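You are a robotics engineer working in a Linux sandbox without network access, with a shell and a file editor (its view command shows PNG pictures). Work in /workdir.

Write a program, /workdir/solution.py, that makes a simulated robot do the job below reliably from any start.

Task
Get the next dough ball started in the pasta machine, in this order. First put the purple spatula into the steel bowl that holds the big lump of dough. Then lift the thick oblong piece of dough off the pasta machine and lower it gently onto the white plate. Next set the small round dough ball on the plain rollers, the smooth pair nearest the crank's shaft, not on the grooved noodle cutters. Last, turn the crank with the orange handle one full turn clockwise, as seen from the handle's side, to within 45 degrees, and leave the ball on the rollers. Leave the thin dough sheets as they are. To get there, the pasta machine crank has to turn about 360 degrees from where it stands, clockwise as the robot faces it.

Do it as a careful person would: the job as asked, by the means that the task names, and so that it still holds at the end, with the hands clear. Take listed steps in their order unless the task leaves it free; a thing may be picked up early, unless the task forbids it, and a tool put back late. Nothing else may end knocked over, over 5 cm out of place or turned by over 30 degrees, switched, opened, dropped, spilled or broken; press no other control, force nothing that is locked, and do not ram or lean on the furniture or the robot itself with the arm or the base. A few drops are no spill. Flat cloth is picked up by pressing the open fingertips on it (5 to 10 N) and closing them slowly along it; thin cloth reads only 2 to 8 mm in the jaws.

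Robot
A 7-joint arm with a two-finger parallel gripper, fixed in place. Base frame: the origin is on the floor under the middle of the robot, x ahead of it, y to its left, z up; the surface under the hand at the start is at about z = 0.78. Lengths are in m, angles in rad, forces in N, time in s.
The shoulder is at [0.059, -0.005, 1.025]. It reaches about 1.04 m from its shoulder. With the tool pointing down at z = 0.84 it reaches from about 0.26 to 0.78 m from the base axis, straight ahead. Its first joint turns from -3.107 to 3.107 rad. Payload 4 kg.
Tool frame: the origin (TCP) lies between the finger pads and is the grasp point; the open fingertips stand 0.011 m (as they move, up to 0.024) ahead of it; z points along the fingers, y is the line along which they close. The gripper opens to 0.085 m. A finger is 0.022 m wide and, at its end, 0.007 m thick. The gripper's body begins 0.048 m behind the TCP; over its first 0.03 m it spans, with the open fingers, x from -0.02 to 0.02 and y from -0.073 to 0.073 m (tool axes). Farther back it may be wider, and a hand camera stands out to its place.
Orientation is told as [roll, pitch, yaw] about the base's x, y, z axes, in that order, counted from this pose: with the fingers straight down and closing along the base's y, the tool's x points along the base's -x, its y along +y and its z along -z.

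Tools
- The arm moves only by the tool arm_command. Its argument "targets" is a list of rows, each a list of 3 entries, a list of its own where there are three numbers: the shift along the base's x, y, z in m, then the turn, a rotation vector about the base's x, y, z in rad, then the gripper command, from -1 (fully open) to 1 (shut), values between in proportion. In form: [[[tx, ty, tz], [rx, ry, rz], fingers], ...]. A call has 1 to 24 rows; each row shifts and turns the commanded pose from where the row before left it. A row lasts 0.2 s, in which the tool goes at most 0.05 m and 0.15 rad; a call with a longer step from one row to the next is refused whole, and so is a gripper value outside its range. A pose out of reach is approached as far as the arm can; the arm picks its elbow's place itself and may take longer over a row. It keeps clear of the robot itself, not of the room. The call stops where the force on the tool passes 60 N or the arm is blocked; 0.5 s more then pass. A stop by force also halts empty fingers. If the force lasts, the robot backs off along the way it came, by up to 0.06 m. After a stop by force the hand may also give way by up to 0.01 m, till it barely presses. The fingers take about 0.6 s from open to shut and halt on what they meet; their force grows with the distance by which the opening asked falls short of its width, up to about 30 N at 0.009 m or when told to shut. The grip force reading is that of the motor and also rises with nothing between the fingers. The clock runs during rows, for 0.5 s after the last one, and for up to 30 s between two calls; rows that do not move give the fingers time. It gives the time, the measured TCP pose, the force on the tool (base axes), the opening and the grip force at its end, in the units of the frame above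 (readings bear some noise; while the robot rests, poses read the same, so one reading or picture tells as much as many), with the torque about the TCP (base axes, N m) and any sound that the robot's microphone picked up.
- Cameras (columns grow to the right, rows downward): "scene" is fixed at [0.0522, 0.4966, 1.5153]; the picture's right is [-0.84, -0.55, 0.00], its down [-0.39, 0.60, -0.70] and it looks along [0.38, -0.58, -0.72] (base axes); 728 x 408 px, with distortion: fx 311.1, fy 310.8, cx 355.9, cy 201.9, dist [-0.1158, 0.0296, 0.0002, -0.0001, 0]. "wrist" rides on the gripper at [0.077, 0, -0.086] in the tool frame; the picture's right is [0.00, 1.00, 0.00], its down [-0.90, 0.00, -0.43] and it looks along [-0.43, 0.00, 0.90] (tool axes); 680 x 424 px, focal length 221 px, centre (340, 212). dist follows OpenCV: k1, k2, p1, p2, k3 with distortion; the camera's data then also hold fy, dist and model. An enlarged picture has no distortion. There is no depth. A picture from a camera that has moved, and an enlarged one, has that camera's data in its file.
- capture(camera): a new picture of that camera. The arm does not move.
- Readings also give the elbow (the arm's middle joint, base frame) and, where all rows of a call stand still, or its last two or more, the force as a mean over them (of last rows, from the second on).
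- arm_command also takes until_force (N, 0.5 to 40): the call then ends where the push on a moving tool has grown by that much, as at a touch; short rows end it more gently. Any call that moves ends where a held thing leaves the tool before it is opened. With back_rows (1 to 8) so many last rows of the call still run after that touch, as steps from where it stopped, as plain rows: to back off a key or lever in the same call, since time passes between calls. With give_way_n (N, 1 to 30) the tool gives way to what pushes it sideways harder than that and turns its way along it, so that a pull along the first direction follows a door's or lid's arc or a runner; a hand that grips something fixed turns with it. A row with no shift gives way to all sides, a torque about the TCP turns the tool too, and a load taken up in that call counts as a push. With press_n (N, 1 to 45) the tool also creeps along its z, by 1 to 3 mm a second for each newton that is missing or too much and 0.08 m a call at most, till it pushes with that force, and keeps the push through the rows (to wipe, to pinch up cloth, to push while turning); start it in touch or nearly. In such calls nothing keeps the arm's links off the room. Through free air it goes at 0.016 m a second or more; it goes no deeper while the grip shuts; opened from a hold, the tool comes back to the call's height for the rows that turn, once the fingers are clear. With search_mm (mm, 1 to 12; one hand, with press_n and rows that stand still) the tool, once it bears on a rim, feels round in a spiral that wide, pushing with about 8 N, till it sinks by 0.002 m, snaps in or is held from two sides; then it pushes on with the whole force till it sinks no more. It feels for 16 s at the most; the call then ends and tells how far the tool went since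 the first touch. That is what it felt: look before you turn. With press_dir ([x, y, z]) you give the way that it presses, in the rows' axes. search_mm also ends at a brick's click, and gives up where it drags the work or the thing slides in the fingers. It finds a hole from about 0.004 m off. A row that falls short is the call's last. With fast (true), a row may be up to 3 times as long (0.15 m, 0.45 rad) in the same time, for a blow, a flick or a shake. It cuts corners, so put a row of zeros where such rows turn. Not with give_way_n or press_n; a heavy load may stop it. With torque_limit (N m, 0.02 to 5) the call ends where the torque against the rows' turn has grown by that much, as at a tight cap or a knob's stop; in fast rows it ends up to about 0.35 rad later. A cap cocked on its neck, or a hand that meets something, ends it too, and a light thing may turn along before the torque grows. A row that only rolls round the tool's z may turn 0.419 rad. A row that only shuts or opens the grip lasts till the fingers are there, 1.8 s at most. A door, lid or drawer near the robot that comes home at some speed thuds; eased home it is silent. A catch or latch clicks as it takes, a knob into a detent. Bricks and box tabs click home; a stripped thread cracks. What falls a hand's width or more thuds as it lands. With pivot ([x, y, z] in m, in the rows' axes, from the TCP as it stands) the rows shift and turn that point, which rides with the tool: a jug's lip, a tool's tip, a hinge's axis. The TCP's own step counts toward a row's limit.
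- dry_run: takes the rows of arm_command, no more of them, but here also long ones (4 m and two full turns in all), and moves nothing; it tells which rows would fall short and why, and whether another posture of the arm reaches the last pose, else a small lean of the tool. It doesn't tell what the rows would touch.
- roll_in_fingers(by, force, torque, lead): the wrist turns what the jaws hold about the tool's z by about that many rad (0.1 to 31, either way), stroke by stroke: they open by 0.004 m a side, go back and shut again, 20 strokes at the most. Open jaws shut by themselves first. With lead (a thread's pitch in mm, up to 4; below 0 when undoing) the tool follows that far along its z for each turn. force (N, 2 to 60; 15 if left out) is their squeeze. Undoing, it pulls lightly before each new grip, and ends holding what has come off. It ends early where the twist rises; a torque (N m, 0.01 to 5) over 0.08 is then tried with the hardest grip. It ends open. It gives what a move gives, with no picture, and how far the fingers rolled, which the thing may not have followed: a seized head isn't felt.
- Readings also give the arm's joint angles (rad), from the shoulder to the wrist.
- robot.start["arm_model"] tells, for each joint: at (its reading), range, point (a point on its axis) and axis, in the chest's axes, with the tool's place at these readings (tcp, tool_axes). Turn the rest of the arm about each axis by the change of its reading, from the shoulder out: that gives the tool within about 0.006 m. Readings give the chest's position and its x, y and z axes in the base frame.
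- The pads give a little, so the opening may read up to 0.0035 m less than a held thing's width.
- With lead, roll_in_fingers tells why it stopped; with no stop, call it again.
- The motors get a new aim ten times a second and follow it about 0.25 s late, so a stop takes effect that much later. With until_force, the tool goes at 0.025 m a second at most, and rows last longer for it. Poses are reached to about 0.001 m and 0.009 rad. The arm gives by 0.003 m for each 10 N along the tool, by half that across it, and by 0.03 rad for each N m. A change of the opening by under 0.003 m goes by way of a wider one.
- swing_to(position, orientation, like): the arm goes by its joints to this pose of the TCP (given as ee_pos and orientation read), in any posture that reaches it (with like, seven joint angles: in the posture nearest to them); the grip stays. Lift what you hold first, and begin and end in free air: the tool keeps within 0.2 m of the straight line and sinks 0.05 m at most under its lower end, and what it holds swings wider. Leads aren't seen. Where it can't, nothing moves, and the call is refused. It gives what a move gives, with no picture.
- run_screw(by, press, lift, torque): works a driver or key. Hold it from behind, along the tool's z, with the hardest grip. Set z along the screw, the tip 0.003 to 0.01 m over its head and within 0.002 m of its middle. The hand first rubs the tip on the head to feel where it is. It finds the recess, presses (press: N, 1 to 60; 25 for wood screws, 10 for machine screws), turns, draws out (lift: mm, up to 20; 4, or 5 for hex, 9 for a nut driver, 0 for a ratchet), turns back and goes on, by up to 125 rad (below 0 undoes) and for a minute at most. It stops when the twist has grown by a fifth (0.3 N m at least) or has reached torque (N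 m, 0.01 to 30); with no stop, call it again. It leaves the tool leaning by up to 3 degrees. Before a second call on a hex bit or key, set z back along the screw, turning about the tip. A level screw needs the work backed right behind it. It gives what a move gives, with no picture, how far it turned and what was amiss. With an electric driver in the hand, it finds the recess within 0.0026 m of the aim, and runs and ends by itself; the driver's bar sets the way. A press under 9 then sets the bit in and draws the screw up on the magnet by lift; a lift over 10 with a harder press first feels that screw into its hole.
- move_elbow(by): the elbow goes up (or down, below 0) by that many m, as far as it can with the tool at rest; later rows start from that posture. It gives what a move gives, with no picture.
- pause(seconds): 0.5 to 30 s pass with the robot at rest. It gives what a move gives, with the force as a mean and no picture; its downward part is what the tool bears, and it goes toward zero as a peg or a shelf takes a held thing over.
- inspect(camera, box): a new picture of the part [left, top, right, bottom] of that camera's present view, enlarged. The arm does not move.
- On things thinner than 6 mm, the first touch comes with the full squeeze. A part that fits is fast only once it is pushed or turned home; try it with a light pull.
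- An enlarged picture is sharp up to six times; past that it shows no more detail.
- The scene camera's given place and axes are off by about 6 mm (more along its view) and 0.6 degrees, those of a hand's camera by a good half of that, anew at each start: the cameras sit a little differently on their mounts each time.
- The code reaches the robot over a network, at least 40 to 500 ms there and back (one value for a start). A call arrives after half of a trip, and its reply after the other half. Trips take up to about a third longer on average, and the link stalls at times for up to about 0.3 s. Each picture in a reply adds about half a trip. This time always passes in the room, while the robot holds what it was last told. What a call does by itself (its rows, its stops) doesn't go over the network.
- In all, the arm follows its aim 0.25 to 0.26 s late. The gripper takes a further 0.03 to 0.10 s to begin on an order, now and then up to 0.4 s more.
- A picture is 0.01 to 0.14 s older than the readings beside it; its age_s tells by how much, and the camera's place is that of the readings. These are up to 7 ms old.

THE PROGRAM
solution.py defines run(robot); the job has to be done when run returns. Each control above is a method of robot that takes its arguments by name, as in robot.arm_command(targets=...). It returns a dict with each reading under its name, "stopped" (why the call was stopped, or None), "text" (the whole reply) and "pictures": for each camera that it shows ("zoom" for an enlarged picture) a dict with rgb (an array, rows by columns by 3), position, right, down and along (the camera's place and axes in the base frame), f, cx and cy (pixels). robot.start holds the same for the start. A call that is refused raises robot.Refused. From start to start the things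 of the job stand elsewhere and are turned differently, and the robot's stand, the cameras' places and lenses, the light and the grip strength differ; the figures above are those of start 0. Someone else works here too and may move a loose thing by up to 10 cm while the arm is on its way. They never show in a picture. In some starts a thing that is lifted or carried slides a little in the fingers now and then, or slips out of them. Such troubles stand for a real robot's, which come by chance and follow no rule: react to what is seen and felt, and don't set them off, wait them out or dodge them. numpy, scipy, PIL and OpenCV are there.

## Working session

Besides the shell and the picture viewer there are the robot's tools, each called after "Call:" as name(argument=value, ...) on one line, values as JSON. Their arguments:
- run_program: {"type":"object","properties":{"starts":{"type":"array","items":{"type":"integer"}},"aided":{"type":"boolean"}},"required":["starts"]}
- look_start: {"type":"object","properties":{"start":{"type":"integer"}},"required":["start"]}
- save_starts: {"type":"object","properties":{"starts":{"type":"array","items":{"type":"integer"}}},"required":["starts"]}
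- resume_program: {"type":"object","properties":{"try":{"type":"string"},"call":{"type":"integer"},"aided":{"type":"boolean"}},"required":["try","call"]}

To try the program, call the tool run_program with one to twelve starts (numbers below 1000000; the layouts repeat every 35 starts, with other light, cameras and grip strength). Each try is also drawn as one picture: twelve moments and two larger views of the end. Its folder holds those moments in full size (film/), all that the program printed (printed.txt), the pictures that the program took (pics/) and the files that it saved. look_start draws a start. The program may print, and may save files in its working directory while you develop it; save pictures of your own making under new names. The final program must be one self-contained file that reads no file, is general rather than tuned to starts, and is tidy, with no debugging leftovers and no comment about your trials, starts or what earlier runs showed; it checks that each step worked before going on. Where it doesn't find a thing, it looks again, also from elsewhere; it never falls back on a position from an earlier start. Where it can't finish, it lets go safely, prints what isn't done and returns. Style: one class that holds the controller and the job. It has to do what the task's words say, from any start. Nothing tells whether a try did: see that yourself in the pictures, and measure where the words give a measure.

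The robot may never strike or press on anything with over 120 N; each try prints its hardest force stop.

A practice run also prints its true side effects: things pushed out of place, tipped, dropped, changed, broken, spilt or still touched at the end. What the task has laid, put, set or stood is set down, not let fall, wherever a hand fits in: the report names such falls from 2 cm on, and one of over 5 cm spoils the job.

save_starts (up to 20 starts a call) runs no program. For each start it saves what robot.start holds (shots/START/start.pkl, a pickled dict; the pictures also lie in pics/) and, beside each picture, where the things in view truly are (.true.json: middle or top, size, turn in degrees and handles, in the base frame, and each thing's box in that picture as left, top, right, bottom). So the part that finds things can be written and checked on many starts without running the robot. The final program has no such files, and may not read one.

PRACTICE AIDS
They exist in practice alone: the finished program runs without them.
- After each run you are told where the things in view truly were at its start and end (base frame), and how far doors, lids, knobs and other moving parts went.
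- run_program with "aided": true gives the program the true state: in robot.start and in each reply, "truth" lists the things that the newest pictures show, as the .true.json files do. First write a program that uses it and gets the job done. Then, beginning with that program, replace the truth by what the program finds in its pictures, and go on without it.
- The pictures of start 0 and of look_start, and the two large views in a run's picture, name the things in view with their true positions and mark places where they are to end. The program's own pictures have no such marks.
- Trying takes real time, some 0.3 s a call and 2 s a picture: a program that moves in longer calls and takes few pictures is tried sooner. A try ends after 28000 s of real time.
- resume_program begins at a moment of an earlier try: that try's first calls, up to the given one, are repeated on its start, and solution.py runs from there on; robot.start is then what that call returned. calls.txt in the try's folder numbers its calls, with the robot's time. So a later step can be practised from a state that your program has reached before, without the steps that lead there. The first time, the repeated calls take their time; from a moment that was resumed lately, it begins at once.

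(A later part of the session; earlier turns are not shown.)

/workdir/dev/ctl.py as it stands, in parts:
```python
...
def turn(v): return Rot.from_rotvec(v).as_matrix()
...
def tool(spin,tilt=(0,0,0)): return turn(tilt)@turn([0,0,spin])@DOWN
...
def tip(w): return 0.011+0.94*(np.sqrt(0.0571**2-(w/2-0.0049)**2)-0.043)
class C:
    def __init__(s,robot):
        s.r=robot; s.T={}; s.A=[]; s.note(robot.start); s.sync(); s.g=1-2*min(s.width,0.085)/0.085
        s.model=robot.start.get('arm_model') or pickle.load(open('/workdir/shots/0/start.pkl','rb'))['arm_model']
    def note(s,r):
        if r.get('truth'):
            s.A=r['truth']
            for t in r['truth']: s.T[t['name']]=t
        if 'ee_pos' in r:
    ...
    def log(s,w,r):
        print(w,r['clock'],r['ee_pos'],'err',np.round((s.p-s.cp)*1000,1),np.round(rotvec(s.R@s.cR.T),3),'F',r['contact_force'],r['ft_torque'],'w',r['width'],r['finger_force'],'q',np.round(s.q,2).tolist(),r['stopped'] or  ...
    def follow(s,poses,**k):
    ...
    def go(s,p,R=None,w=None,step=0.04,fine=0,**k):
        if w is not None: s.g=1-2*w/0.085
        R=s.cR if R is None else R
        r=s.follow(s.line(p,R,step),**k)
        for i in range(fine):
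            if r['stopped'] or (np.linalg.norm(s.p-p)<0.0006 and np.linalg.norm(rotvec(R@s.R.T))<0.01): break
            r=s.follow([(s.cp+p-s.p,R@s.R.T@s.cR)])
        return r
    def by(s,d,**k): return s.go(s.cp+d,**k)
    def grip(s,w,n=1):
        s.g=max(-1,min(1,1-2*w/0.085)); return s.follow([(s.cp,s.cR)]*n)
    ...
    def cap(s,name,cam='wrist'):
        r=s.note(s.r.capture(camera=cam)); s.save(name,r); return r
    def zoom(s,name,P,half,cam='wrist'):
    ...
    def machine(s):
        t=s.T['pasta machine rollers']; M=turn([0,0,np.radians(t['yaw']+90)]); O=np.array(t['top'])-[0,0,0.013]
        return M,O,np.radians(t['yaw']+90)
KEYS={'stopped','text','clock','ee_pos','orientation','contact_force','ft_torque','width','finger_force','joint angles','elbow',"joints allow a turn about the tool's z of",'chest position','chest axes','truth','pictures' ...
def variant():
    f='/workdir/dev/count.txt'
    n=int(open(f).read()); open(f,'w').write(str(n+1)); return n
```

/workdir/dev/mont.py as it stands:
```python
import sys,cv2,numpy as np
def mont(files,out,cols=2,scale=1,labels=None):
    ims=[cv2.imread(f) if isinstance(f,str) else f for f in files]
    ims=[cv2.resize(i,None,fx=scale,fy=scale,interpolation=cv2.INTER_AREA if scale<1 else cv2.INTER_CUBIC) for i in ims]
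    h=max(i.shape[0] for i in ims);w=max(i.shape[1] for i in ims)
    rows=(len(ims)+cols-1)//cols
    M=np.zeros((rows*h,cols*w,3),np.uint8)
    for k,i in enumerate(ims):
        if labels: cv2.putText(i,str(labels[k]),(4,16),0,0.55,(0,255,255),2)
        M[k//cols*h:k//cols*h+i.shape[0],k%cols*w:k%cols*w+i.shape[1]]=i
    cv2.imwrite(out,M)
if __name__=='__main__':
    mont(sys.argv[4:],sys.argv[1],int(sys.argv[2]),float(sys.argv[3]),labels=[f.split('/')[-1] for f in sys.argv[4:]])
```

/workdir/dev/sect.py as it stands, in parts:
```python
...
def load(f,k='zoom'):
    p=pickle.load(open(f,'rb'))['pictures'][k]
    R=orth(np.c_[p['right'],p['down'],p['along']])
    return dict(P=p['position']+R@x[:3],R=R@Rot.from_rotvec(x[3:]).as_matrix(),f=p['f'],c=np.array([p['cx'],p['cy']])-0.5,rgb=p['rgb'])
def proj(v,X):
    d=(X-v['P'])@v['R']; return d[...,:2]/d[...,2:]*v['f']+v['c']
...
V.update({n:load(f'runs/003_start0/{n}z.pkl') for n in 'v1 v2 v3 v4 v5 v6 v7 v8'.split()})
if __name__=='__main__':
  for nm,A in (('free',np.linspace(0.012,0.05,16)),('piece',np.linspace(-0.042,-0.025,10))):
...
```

View /workdir/dev/a.png

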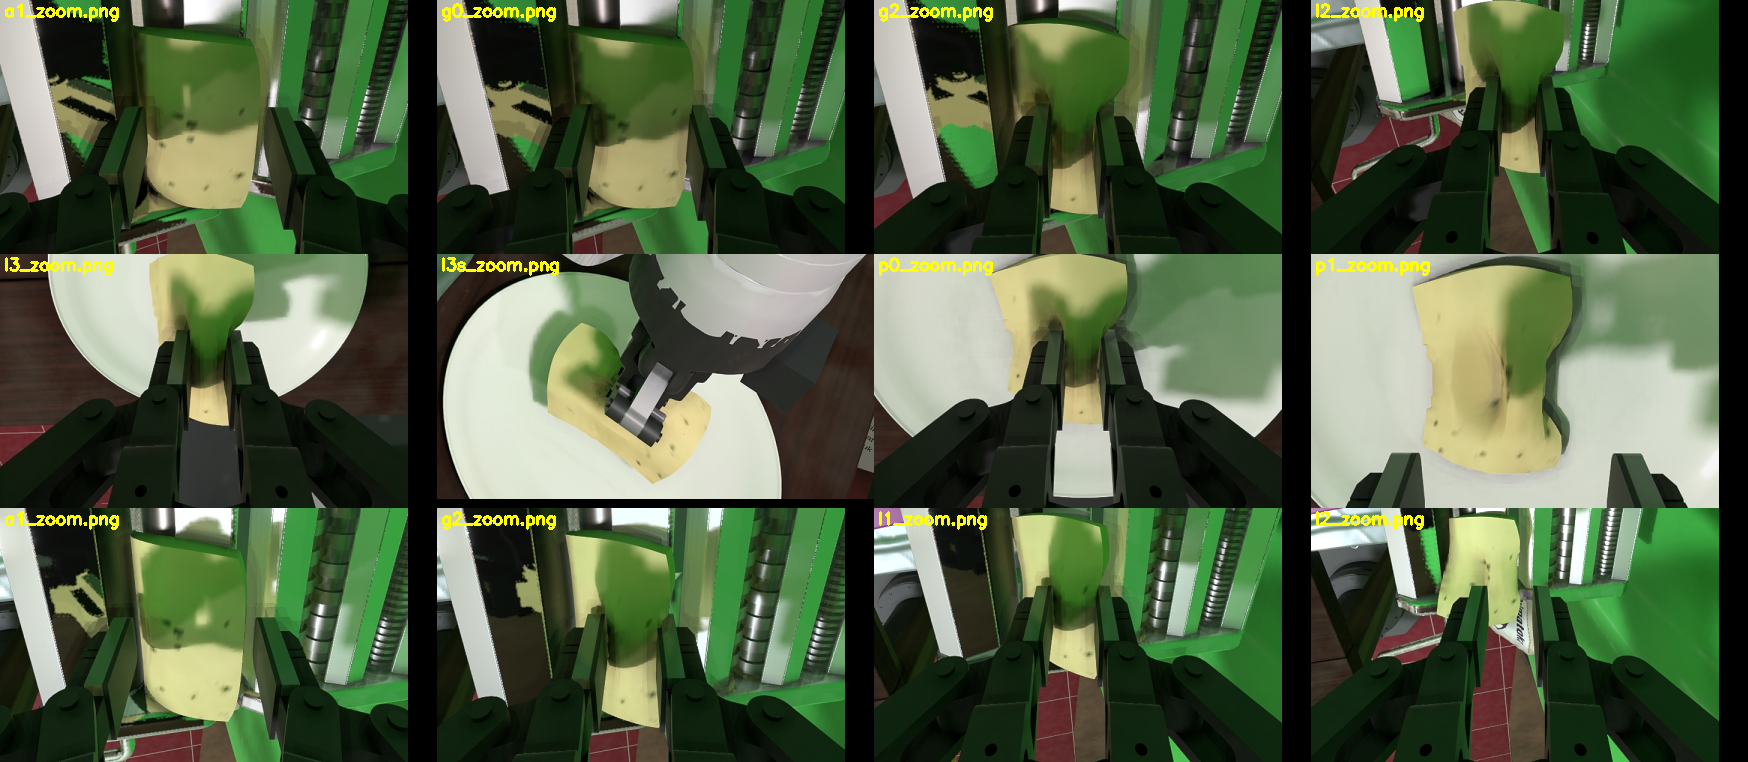

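```bash
cd /workdir; cat > dev/t1.py <<'E'
import sys; sys.path.insert(0,'dev')
from sect import *
from mont import mont
def plane(v,z,x0,x1,y0,y1,s=0.001):
    X,Y=np.meshgrid(np.arange(x1,x0,-s),np.arange(y1,y0,-s),indexing='ij')
    uv=proj(v,np.stack([X,Y,np.full_like(X,z)],-1)).astype(np.float32)
    o=cv2.remap(v['rgb'],uv[...,0],uv[...,1],cv2.INTER_CUBIC)[...,::-1].copy()
    for t in np.arange(np.ceil(x0*10),x1*10)/10:
        for r in np.arange(np.ceil(y0*10),y1*10)/10:
            p=(int((y1-r)/s),int((x1-t)/s)); cv2.circle(o,p,2,(0,0,255),-1); cv2.putText(o,f'{t:.1f},{r:.1f}',p,0,0.3,(255,255,255))
    return o
if __name__=='__main__':
  a=load('runs/002_start0/m1.pkl','wrist'); b=load('runs/002_start0/b1.pkl','wrist'); c=load('runs/003_start0/v6.pkl','wrist')
  mont([plane(a,0.78,0.2,1.1,-0.8,0.1,0.0014),plane(b,0.78,0.2,1.1,-0.4,0.5,0.0014),plane(c,0.0,0.0,0.9,-0.9,0.0,0.0014)],'dev/a.png',3)
E
python dev/t1.py
python - <<'E'
import re
s=open('/workdir/dev/ctl.py').read()
s=s.replace("class C:","import builtins\ndef print(*a):\n    with open('log.txt','a') as f: builtins.print(*a,file=f)\nclass C:")
s=s.replace("r['stopped'] or '',[(k,v) for k,v in r.items() if k not in KEYS] or '')","r['stopped'] or '',[(k,v) for k,v in r.items() if k not in KEYS and not k.startswith('stopped')] or '')")
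open('/workdir/dev/ctl.py','w').write(s)
E
```

```text
(no output)
```

View /workdir/dev/a.png

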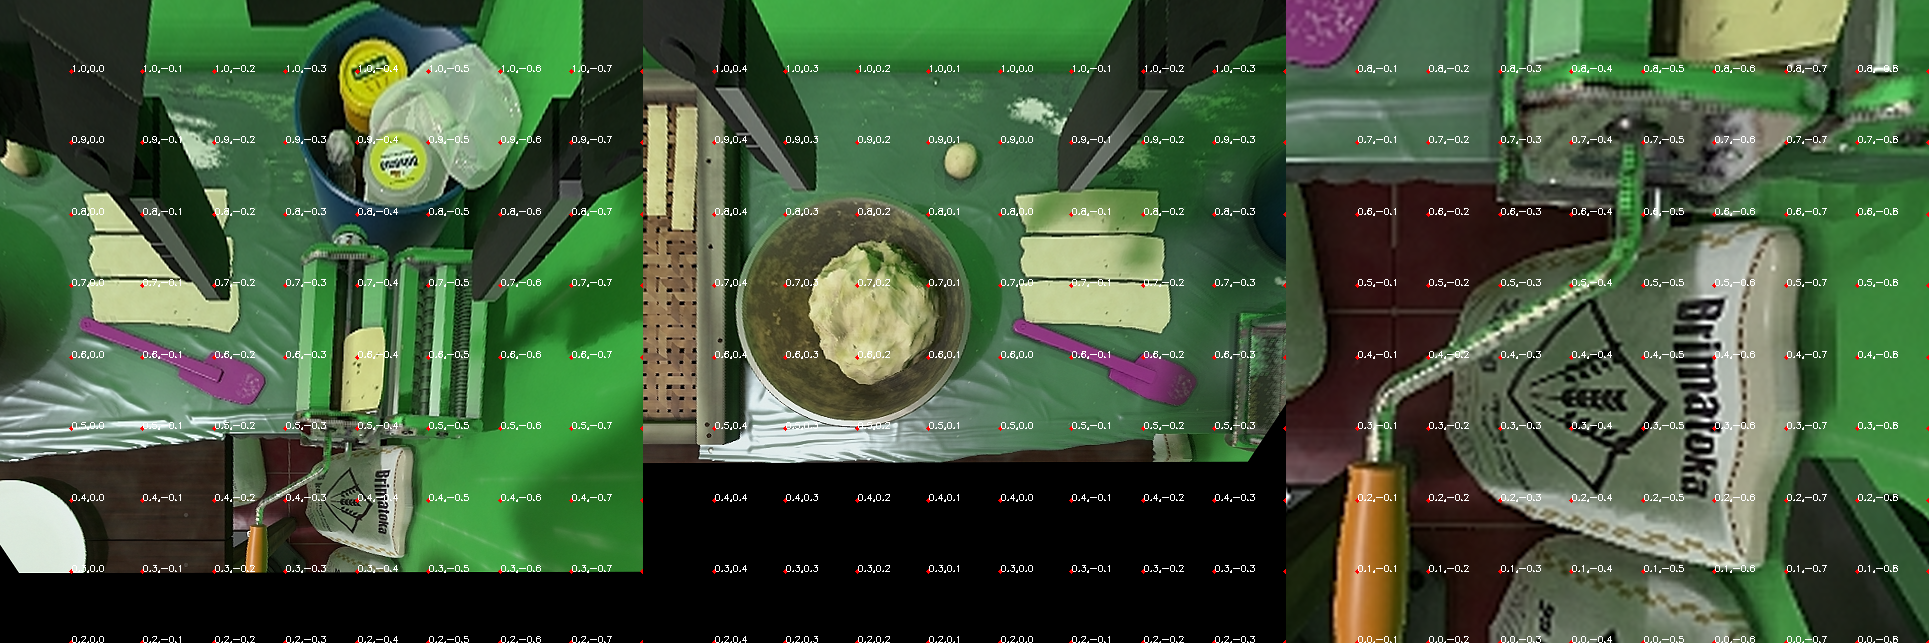

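```bash
cd /workdir; cat > solution.py <<'E'
import sys; sys.path.insert(0,'/workdir/dev')
from ctl import *
def run(robot):
    b=C(robot); M,O,yaw=b.machine(); W=lambda *q: O+M@np.array(q)/1000
    crank=dict(b.T['pasta machine crank'])
    b.go([0.45,-0.2,1.12],tool(np.pi-0.4))
    bw=np.array(b.T['floury dough bowl']['centre'])
    for i,(d,t) in enumerate((((-0.15,0,0),(0,-0.7,0)),((0,0.07,0),(0,-0.15,0)),((0,-0.09,0),(0,-0.1,0)),((-0.07,0,0),(0,0,0)))):
        b.go(bw+d+[0,0,0.2],tool(np.pi,t)); b.cap(f'w{i}'); b.zoom(f'bowl{i}',bw,0.14)
    tilt,w0,w1,cb,h=(17,45,13,-19,5.5)
    R=tool(yaw+np.pi,-M[:,0]*np.radians(tilt))
    P=lambda n='flattened dough piece': print('   ',b.T[n])
    tp=W(-34,cb,16.3-0.4*(cb+13.3)+h); G=tp-R[:,2]*tip(w0/1000)
    b.go(G-R[:,2]*0.08,R,w=w0/1000,fine=1)
    b.go(G,R,step=0.01); b.zoom('a1',W(-34,-20,25),0.05); P()
    b.grip(w1/1000,2); P()
    b.by(M@[0.003,-0.005,0.012],step=0.003)
    b.by(M@[0,-0.0,0.06],step=0.01); b.zoom('l2',b.p,0.05); P()
    b.go([0.55,-0.2,0.98],tool(yaw+np.pi),step=0.03)
    pl=np.array(b.T['side plate']['centre'])
    b.go([pl[0],pl[1],0.88],step=0.03); b.zoom('l3',b.p,0.05); P()
    pl=np.array(b.T['side plate']['centre'])
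    b.go([pl[0],pl[1],0.88],step=0.03)
    b.go([pl[0],pl[1],0.82],step=0.01); b.zoom('p0',b.p,0.05); P()
    b.grip(0.05); P(); b.by([0,0,0.1]); b.zoom('p1',pl,0.05); P()
    ba=np.array(b.T['dough ball']['centre'])+[0,0,0.002]
    R=tool(np.pi,turn([0,0,0.4])@[0,-0.42,0]); R=turn([0,0,0.4])@tool(np.pi,[0,-0.42,0])
    b.go([0.5,-0.05,1.05],tool(np.pi))
    b.go(ba-R[:,2]*0.2,R,w=0.06); b.zoom('b0',ba,0.04); P('dough ball')
    G=ba+[0,0,0.006]
    b.go(G-R[:,2]*0.05,R,fine=1); b.zoom('b1',ba,0.04)
    b.go(G,R,step=0.01); b.zoom('b2',ba,0.04); b.zoom('b2s',ba,0.1,'scene')
    b.grip(0.028,2); b.zoom('b3',ba,0.04); P('dough ball')
    b.by(-R[:,2]*0.15,step=0.02); b.zoom('b4',b.p,0.04); P('dough ball')
    R=tool(yaw+np.pi*1.5)
    b.go([0.6,-0.2,1.0],tool(np.pi))
    b.go(W(0,0,90),R,fine=1); b.zoom('b5',b.p,0.05); P('dough ball')
    off=np.array(b.T['dough ball']['centre'])-b.p; print(off)
    b.go(W(0,0,28)-off,step=0.005); b.zoom('b6',b.p,0.05); P('dough ball')
    b.grip(0.05); b.by([0,0,0.08]); b.zoom('b7',W(0,0,25),0.06); P('dough ball')
    ax=M[:,0]; pv=W(0,14.5,0); h=np.array(crank['handles'][0])-0.008*ax-pv
    Rb=turn(M[:,1]*-0.2)@tool(yaw)
    H=lambda a: pv+turn(ax*a)@h
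    seg=np.pi/4
    for k in range(8):
        a0=k*seg
        bh=(H(a0+seg)-O)@M[:,1]
        t1=min(np.arcsin((bh+0.09)/0.31),seg/2); t0=t1-seg
        if k==0:
            R=turn(ax*t0)@Rb
            b.go(H(0)-R[:,2]*0.12,R,w=0.05); b.go(H(0),R,step=0.02,fine=1)
        else:
            b.follow([(H(a0),turn(ax*t)@Rb) for t in np.linspace(tp,t0,8)[1:]])
        b.grip(0)
        b.follow([(H(a0+u*seg),turn(ax*(t0+u*seg))@Rb) for u in np.linspace(0,1,11)[1:]]); tp=t1
        b.grip(0.045)
        b.zoom(f'c{k}',W(0,0,15),0.07,'scene')
        print(k,b.T['pasta machine crank']['now']); P('dough ball')
    b.by(-b.cR[:,2]*0.12)
    b.go(W(-30,0,110),tool(yaw+np.pi,[0,0,0])); b.zoom('e0',W(0,0,15),0.07); P('dough ball')
    b.go(W(-30,100,110),tool(yaw+np.pi*1.5,M[:,0]*-0.3)); b.zoom('e1',W(0,0,0),0.08)
E
```

```text
(no output)
```

Call:
run_program(starts=[2], aided=true)

```text
start 2: the program ran to its end; ended at 147 s after 102 calls; force stops 0; side effects: none; picture: runs/006_start2/film.png
truly, at the start (base frame, m): purple spatula middle [0.45, -0.196, 0.784], turned 149.0 degrees; floury dough bowl middle [0.628, 0.122, 0.827], turned 12.0 degrees; flattened dough piece middle [0.532, -0.447, 0.901]; side plate middle [0.334, 0.155, 0.79], turned -77.0 degrees; dough ball middle [0.864, 0.007, 0.795]; pasta machine rollers top [0.566, -0.434, 0.893], turned -93.0 degrees; pasta machine crank middle [0.503, -0.395, 0.871], turned to -0.0 degrees (shut 0.0, open 360.0); plain roller middle [0.566, -0.448, 0.88], turned to -0.0 degrees (shut 0.0, open 360.0); left wide noodle roller middle [0.563, -0.5, 0.887], turned to 0.0 degrees (shut 0.0, open 360.0); right wide noodle roller middle [0.562, -0.517, 0.887], turned to 0.0 degrees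 (shut 0.0, open 360.0); left fine noodle roller middle [0.561, -0.535, 0.887], turned to 0.0 degrees (shut 0.0, open 360.0); right fine noodle roller middle [0.56, -0.552, 0.887], turned to 0.0 degrees (shut 0.0, open 360.0); thickness dial middle [0.668, -0.436, 0.88], turned to 45.0 degrees (shut 0.0, open 270.0)
truly, at the end (base frame, m): purple spatula middle [0.45, -0.196, 0.784], turned 149.0 degrees; floury dough bowl middle [0.628, 0.122, 0.827], turned 12.0 degrees; flattened dough piece middle [0.431, -0.032, 0.787]; side plate middle [0.334, 0.155, 0.79], turned -77.0 degrees; dough ball middle [0.566, -0.437, 0.91]; pasta machine rollers top [0.566, -0.434, 0.893], turned -93.0 degrees; pasta machine crank middle [0.503, -0.395, 0.871], turned to 359.9 degrees (shut 0.0, open 360.0); plain roller middle [0.566, -0.448, 0.88], turned to 359.9 degrees (shut 0.0, open 360.0); thickness dial middle [0.668, -0.436, 0.88], turned to 45.0 degrees (shut 0.0, open 270.0); right wide noodle roller middle [0.562, -0.517, 0.887], turned to 0.0 degrees (shut 0.0, open 360.0); left fine noodle roller middle [0.561, -0.535, 0.887], turned to 0.0 degrees (shut 0.0, open 360.0); right fine noodle roller middle [0.56, -0.552, 0.887], turned to 0.0 degrees (shut 0.0, open 360.0); baking powder lid middle [0.75, -0.485, 0.884], turned 100.0 degrees; dough sheet middle [0.676, -0.185, 0.782]; baking powder tub middle [0.75, -0.485, 0.835], turned 100.0 degrees; dough sheet middle [0.74, -0.186, 0.782]
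truly, parts that move: pasta machine crank turns from 0 (shut) to 360 (open) degrees: -0 at the start, -0.3 to 359.9 on the way, 359.9 at the end; plain roller turns from 0 (shut) to 360 (open) degrees: -0 at the start, -0.3 to 359.9 on the way, 359.9 at the end; left wide noodle roller turns from 0 (shut) to 360 (open) degrees: 0 at the start, 0 to 0 on the way, 0 at the end; right wide noodle roller turns from 0 (shut) to 360 (open) degrees: 0 at the start, 0 to 0 on the way, 0 at the end; left fine noodle roller turns from 0 (shut) to 360 (open) degrees: 0 at the start, 0 to 0 on the way, 0 at the end; right fine noodle roller turns from 0 (shut) to 360 (open) degrees: 0 at the start, 0 to 0 on the way, 0 at the end; thickness dial turns from 0 (shut) to 270 (open) degrees: 45 at the start, 45 to 45 on the way, 45 at the end
```

```bash
cd /workdir/runs/006_start2; python ../../dev/mont.py ../../dev/a.png 4 0.6 {a1,l2,b0,b2,b2s,b3,b5,b6,b7,c7,e0,e1}_zoom.png; cat > ../../dev/short.py <<'E'
import sys,re
for l in open(sys.argv[1]):
    l=re.sub(r"'corners': \[\[.*?\]\], ","",l); l=re.sub(r"(err \[.*?\]) \[.*?\]",r"\1",l); l=l.replace("'name': ","").replace(", ",",").replace("the force on the tool changed by as much as was asked; the commanded pose now lies on the row's line,as far along as the tool got","FORCE")
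    if len(sys.argv)<3: l=re.sub(r" q \[.*?\]","",l)
    l=re.sub(r"\[\('mean force',(.*?)\)\]",r"mean\1",l)
    print(l.rstrip()[:220])
E
python ../../dev/short.py log.txt | sed -n '6,72p'
```

```text
mv 18.6 [0.5343,-0.4216,1.0003] err [ 1.7 -0.1 -1. ] F [0.2,0.2,-0.2] [-0.03,0.01,0.0] w 0.0452 0.0
mv 19.4 [0.5328,-0.4196,1.0022] err [ 1.9  1.8 -0.1] F [-1.7,0.0,0.8] [-0.03,0.01,-0.01] w 0.0452 0.1
mv 21.7 [0.5315,-0.4437,0.925] err [0.1 1.2 0.2] F [0.3,-0.4,0.1] [0.0,-0.02,-0.01] w 0.0452 0.1
    {'flattened dough piece','centre': [0.532,-0.447,0.901],'top_z': 0.916}
mv 23.8 [0.5324,-0.443,0.9258] err [1.  1.9 1. ] F [0.8,-0.2,0.5] [0.04,-0.01,-0.02] w 0.0131 0.8  mean[0.24,1.11,0.89]
    {'flattened dough piece','centre': [0.533,-0.445,0.901],'top_z': 0.917}
mv 25.4 [0.5358,-0.4495,0.9372] err [1.7 0.5 0.4] F [-0.3,-0.4,-1.4] [-0.02,-0.02,0.01] w 0.0132 0.4
mv 27.2 [0.5355,-0.4497,0.9991] err [1.4 0.3 2.3] F [0.0,0.0,-0.3] [0.04,0.02,0.03] w 0.0132 0.0
    {'flattened dough piece','centre': [0.536,-0.453,0.97],'top_z': 0.989}
mv 29.7 [0.5531,-0.2005,0.9823] err [ 3.1 -0.5  2.3] F [0.1,0.4,-0.7] [0.04,0.02,0.03] w 0.0132 0.1
mv 31.9 [0.4551,-0.0382,0.9345] err [ 121.1 -193.2   54.5] F [0.5,-0.2,0.8] [-0.12,0.03,0.0] w 0.0132 0.1 stopped in row 9: the held thing left the tool; the commanded pose is now the measured one
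    {'flattened dough piece','centre': [0.431,-0.032,0.787],'top_z': 0.799}
mv 34.2 [0.3356,0.1527,0.8792] err [ 1.6 -2.3 -0.8] F [0.1,0.1,-0.7] [0.0,-0.01,0.01] w 0.0132 0.1
mv 36.1 [0.334,0.152,0.8194] err [ 0.  -3.  -0.6] F [0.5,-0.5,0.0] [0.01,-0.01,0.02] w 0.0132 0.1
    {'flattened dough piece','centre': [0.431,-0.032,0.787],'top_z': 0.799}
mv 37.5 [0.3341,0.152,0.8197] err [ 0.1 -3.  -0.3] F [-0.4,-0.4,0.0] [-0.01,-0.02,0.03] w 0.0498 0.0  mean[0.27,-0.04,-0.04]
    {'flattened dough piece','centre': [0.431,-0.032,0.787],'top_z': 0.799}
mv 38.6 [0.3338,0.1522,0.9183] err [-0.2 -2.8 -1.7] F [0.5,0.3,0.5] [0.01,0.0,0.02] w 0.0498 0.0
    {'flattened dough piece','centre': [0.431,-0.032,0.787],'top_z': 0.799}
mv 41.1 [0.4985,-0.0527,1.0492] err [-1.5 -2.7 -0.8] F [-0.3,0.8,0.2] [-0.04,-0.02,0.03] w 0.0498 0.1
mv 43.4 [0.7889,-0.0246,0.9767] err [ 0.   0.2 -2.9] F [1.0,-0.3,0.3] [0.02,0.01,0.03] w 0.0599 0.1
    {'dough ball','centre': [0.864,0.007,0.795],'top_z': 0.814}
mv 45.1 [0.845,-0.0022,0.8471] err [-0.2 -1.3 -1.6] F [-0.7,0.2,-0.2] [-0.01,-0.03,0.0] w 0.0599 0.0
mv 45.9 [0.8455,-0.001,0.8493] err [ 0.1 -1.3 -0.9] F [-0.6,0.2,-0.2] [0.0,0.0,0.03] w 0.0599 0.0
mv 47.7 [0.8645,0.0051,0.8031] err [ 0.5 -1.9  0.1] F [0.3,0.9,0.4] [-0.04,0.01,-0.01] w 0.0599 0.1
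mv 49.3 [0.8648,0.0061,0.8061] err [ 0.8 -0.9  3.1] F [-0.3,1.5,1.6] [0.08,0.06,0.01] w 0.0289 3.3  mean[-0.22,0.83,1.9]
    {'dough ball','centre': [0.865,0.006,0.796],'top_z': 0.817}
mv 51.6 [0.8081,-0.02,0.9373] err [ 0.4 -3.2 -2.7] F [0.2,0.3,-0.9] [0.01,-0.03,-0.02] w 0.0286 1.8
    {'dough ball','centre': [0.809,-0.02,0.927],'top_z': 0.948}
mv 53.9 [0.5989,-0.2034,0.9962] err [-1.1 -3.4 -3.8] F [-0.2,1.1,-0.2] [0.0,0.05,0.0] w 0.0286 1.7
mv 57.2 [0.5672,-0.4364,0.9691] err [ 1.2 -2.4 -0.9] F [0.5,0.3,-0.8] [-0.04,0.07,0.0] w 0.0286 2.1
mv 58.0 [0.5659,-0.4347,0.9706] err [ 1.1 -3.1 -0.3] F [-0.4,-0.3,-0.4] [0.06,-0.02,0.0] w 0.0286 1.5
    {'dough ball','centre': [0.566,-0.438,0.96],'top_z': 0.981}
[ 1.00e-04 -3.30e-03 -1.06e-02]
mv 60.9 [0.5655,-0.4325,0.9179] err [-0.4 -1.8 -0.7] F [0.1,-0.8,1.7] [0.02,0.0,0.0] w 0.0286 2.3
    {'dough ball','centre': [0.566,-0.437,0.909],'top_z': 0.93}
mv 62.0 [0.5654,-0.4326,0.9167] err [-0.5 -1.9 -1.9] F [0.4,0.1,-0.3] [0.03,-0.04,-0.02] w 0.0505 0.0  mean[0.28,0.03,0.34]
mv 63.0 [0.5664,-0.4338,0.9967] err [ 0.5 -3.1 -1.9] F [-0.4,0.1,-0.9] [0.03,0.0,0.01] w 0.0505 0.1
    {'dough ball','centre': [0.566,-0.437,0.91],'top_z': 0.93}
mv 68.5 [0.4239,-0.3513,0.9736] err [-1.2 -2.3 -1.6] F [-0.4,-0.5,-0.6] [0.0,-0.05,0.01] w 0.0505 0.2
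mv 72.9 [0.3127,-0.285,0.9544] err [-0.9 -0.6 -2.3] F [-0.8,-0.1,0.3] [-0.01,-0.04,0.02] w 0.0505 0.0
mv 74.9 [0.3324,-0.332,0.8454] err [-2.6 -1.4 -2.6] F [-0.1,1.3,0.4] [-0.03,0.03,0.03] w 0.0505 0.1
mv 75.7 [0.336,-0.3305,0.8487] err [-1.6 -1.3 -1.9] F [-0.3,0.2,0.8] [-0.01,-0.01,0.02] w 0.0505 0.1
mv 76.8 [0.336,-0.3301,0.8484] err [-1.6 -0.9 -2.2] F [0.5,1.5,0.0] [0.04,0.04,-0.03] w 0.022 42.7  mean[0.12,1.06,-0.21]
mv 79.5 [0.3361,-0.3297,0.9104] err [ 1.1  0.7 -1.2] F [2.2,4.6,2.1] [-0.06,0.16,0.12] w 0.022 43.1
mv 80.8 [0.3361,-0.3298,0.9105] err [ 1.1  0.6 -1.1] F [-0.4,-0.9,-0.1] [-0.02,-0.02,0.01] w 0.0454 0.2  mean[-0.1,0.54,-0.3]
0 43.3
    {'dough ball','centre': [0.566,-0.437,0.91],'top_z': 0.93}
mv 83.0 [0.3346,-0.332,0.9092] err [-0.4 -1.6 -2.4] F [0.5,0.4,0.1] [0.05,-0.02,0.02] w 0.0454 0.0
mv 84.2 [0.3347,-0.3293,0.9082] err [-0.3  1.1 -3.4] F [-1.6,4.0,1.1] [0.08,-0.02,-0.05] w 0.0218 42.1  mean[-0.22,2.9,0.62]
mv 86.8 [0.3327,-0.3732,0.9558] err [ 0.   2.  -0.9] F [-0.3,7.0,2.5] [0.25,0.19,0.12] w 0.0218 43.2
mv 88.2 [0.3327,-0.3732,0.9558] err [ 0.   2.  -0.9] F [0.3,-0.7,-0.5] [0.02,0.01,0.0] w 0.0449 0.1  mean[-0.23,0.02,0.0]
1 89.2
    {'dough ball','centre': [0.566,-0.437,0.91],'top_z': 0.93}
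mv 90.6 [0.3314,-0.3772,0.955] err [-1.3 -2.  -1.7] F [-0.5,-0.9,-0.4] [-0.01,0.02,-0.04] w 0.0449 0.0
mv 91.6 [0.3317,-0.3766,0.9551] err [-1.  -1.4 -1.6] F [-0.3,0.4,-0.6] [-0.02,-0.02,0.06] w 0.0221 43.2  mean[-0.26,0.31,0.1]
mv 94.3 [0.3284,-0.438,0.955] err [-0.9  0.7 -1.9] F [-1.8,3.7,1.7] [0.3,0.04,0.19] w 0.0221 43.3
mv 95.7 [0.3285,-0.4381,0.955] err [-0.8  0.6 -1.9] F [-0.3,0.0,0.3] [-0.02,-0.01,0.0] w 0.0451 0.1  mean[-0.02,0.06,-0.14]
2 135.7
    {'dough ball','centre': [0.566,-0.437,0.91],'top_z': 0.93}
mv 98.3 [0.3298,-0.4397,0.9547] err [ 0.5 -1.  -2.2] F [-1.0,1.1,0.6] [0.0,0.02,-0.01] w 0.0451 0.1
mv 99.3 [0.3298,-0.4402,0.9549] err [ 0.5 -1.5 -2. ] F [0.5,-1.3,1.0] [-0.02,0.15,-0.2] w 0.022 42.7  mean[0.09,-0.55,0.31]
mv 102.1 [0.3277,-0.4826,0.9119] err [ 0.7  1.1 -0.1] F [2.1,2.3,3.1] [0.27,0.18,0.12] w 0.022 42.6
mv 103.5 [0.3278,-0.4826,0.9118] err [ 0.8  1.1 -0.2] F [-1.0,0.0,0.5] [0.0,0.0,0.0] w 0.0454 0.0  mean[0.05,-0.11,-0.06]
3 179.5
    {'dough ball','centre': [0.566,-0.437,0.91],'top_z': 0.93}
mv 105.8 [0.3257,-0.4838,0.91] err [-1.3 -0.1 -2. ] F [0.0,-1.1,0.4] [0.02,0.0,0.0] w 0.0454 0.0
```

View /workdir/dev/a.png

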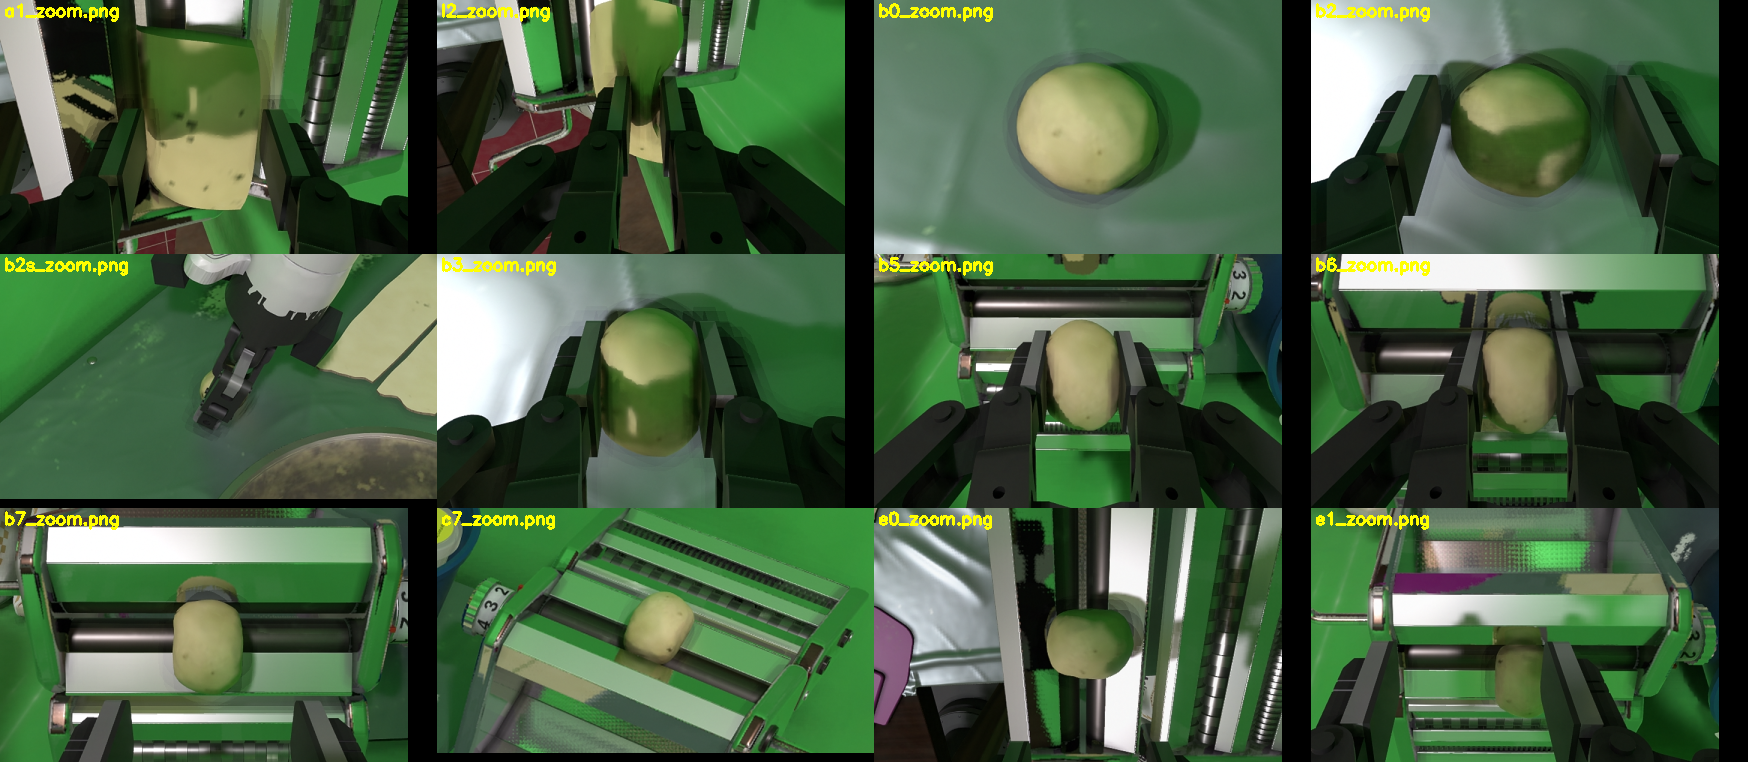

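```bash
cd /workdir; echo 0 > dev/count.txt; cat > solution.py <<'E'
import sys; sys.path.insert(0,'/workdir/dev')
from ctl import *
def run(robot):
    b=C(robot); M,O,yaw=b.machine(); W=lambda *q: O+M@np.array(q)/1000
    V=[(22,44,18,-20,5.5),(22,44,14,-20,5.5),(22,44,10,-20,5.5),(22,44,6,-20,5.5),(30,42,14,-22,5.5),(14,44,14,-20,5.5)][variant()]
    tilt,w0,w1,cb,h=V
    print('V',V)
    b.go([0.45,-0.2,1.08],tool(np.pi-0.4))
    R=tool(yaw+np.pi,-M[:,0]*np.radians(tilt))
    def P():
        t=b.T['flattened dough piece']; print('  off',np.round((np.array(t['centre'])-b.p)@b.R*1000,1),'ff',b.last['finger_force'],'t',b.last['clock'])
    tp=W(-34,cb,16.3-0.4*(cb+13.3)+h); G=tp-R[:,2]*tip(w0/1000)
    b.go(G-R[:,2]*0.05,R,w=w0/1000,fine=1)
    b.by(R[:,2]*0.05,step=0.01); P()
    b.grip(0.036)
    b.by(R[:,2]*0.008,step=0.001,until_force=3); P()
    b.grip(w1/1000,2); P()
    b.by(M@[0.003,-0.005,0.012],step=0.003); P()
    b.by(M@[0,-0.0,0.05],step=0.01); P(); b.zoom('l2',b.p,0.05)
    b.go([0.6,-0.2,0.97],tool(yaw+np.pi),step=0.03); P()
    b.go([0.5,-0.05,0.86],step=0.03); P()
    b.zoom('l3s',b.p,0.05,'scene')
    for a in (0.02,0.03,0.04,0.05,0.07,0.09,0.11,0.14):
        b.follow([(b.cp+[0,0,a*(i%2==0)],b.cR) for i in range(8)],fast=True); P()
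        if b.last['stopped']: break
E
```

```text
(no output)
```

Call:
run_program(starts=[0,0,0,0,0,0], aided=true)

```text
start 0: the program ran to its end; ended at 45 s after 22 calls; force stops 0; side effects: none; picture: runs/007_start0/film.png
truly, at the start (base frame, m): purple spatula middle [0.599, -0.142, 0.784], turned 69.0 degrees; floury dough bowl middle [0.646, 0.18, 0.827], turned 153.0 degrees; flattened dough piece middle [0.532, -0.397, 0.901]; side plate middle [0.329, 0.061, 0.79], turned -25.0 degrees; dough ball middle [0.864, 0.057, 0.795]; pasta machine rollers top [0.566, -0.384, 0.893], turned -93.0 degrees; pasta machine crank middle [0.503, -0.345, 0.871], turned to -0.0 degrees (shut 0.0, open 360.0)
truly, at the end (base frame, m): purple spatula middle [0.599, -0.142, 0.784], turned 69.0 degrees; floury dough bowl middle [0.646, 0.18, 0.827], turned 153.0 degrees; flattened dough piece middle [0.49, -0.025, 0.788]; side plate middle [0.329, 0.061, 0.79], turned -25.0 degrees; dough ball middle [0.864, 0.057, 0.795]; pasta machine rollers top [0.566, -0.384, 0.893], turned -93.0 degrees; pasta machine crank middle [0.503, -0.345, 0.871], turned to -0.3 degrees (shut 0.0, open 360.0); dough sheet middle [0.676, -0.135, 0.782]; dough lump middle [0.657, 0.166, 0.827]; dough sheet middle [0.74, -0.136, 0.782]; dough sheet middle [0.804, -0.126, 0.782]; plain roller middle [0.566, -0.398, 0.88], turned to -0.3 degrees (shut 0.0, open 360.0); right wide noodle roller middle [0.562, -0.467, 0.887], turned to 0.0 degrees (shut 0.0, open 360.0)
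truly, parts that move: pasta machine crank turns from 0 (shut) to 360 (open) degrees: -0 at the start, -0.3 to -0 on the way, -0.3 at the end; plain roller turns from 0 (shut) to 360 (open) degrees: -0 at the start, -0.3 to -0 on the way, -0.3 at the end; left wide noodle roller turns from 0 (shut) to 360 (open) degrees: 0 at the start, 0 to 0 on the way, 0 at the end; right wide noodle roller turns from 0 (shut) to 360 (open) degrees: 0 at the start, 0 to 0 on the way, 0 at the end; right fine noodle roller turns from 0 (shut) to 360 (open) degrees: 0 at the start, 0 to 0 on the way, 0 at the end; left fine noodle roller turns from 0 (shut) to 360 (open) degrees: 0 at the start, 0 to 0 on the way, 0 at the end
```

```bash
cd /workdir; for d in runs/007*; do echo $d; python dev/short.py $d/log.txt | grep -E "^V|off|FORCE|left" | cut -c1-110 | tr '\n' ';' | sed 's/  */ /g'; echo; done
```

```text
runs/007_start0
V (22,44,18,-20,5.5); off [ 1.8 -6.2 24.3] ff 0.5 t 10.3;mv 14.0 [0.5313,-0.3951,0.9211] err [0.7 2.1 3.3] F [-0.5,1.8,1.7] [0.03,0.0,0.0] w 0.036 0.9 stopped in row 8; off [ 0.7 -5.7 19.4] ff 0.9 t 14.0; off [ 1.9 -5.3 19.4] ff 3.0 t 15.3; off [ 1.9 -5.8 21.7] ff 1.0 t 17.0; off [ 1.8 -5.3 22.1] ff 1.1 t 19.0; off [ 0.9 -4.8 24. ] ff 0.5 t 21.8; off [ 2. -4.1 23.9] ff 0.7 t 24.1; off [ 1.9 -4.9 24.3] ff 0.6 t 27.1; off [ 1.8 -4.7 24.2] ff 0.0 t 29.5; off [ 1.3 -4.4 25.5] ff 0.5 t 31.8; off [ 1.9 -4.6 25.3] ff 0.9 t 34.3; off [ 1.2 -4. 25.8] ff 0.5 t 36.6; off [ 1.6 -4.5 26.8] ff 0.4 t 39.7; off [ 1. -3.8 29.3] ff 0.0 t 43.3;mv 44.6 [0.499,-0.0468,0.9603] err [ -1. 3.2 100.3] F [0.7,-0.3,0.8] [0.02,0.04,0.02] w 0.0179 0.1 stopped ; off [-12.3 -22. 172.1] ff 0.1 t 44.6;
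```

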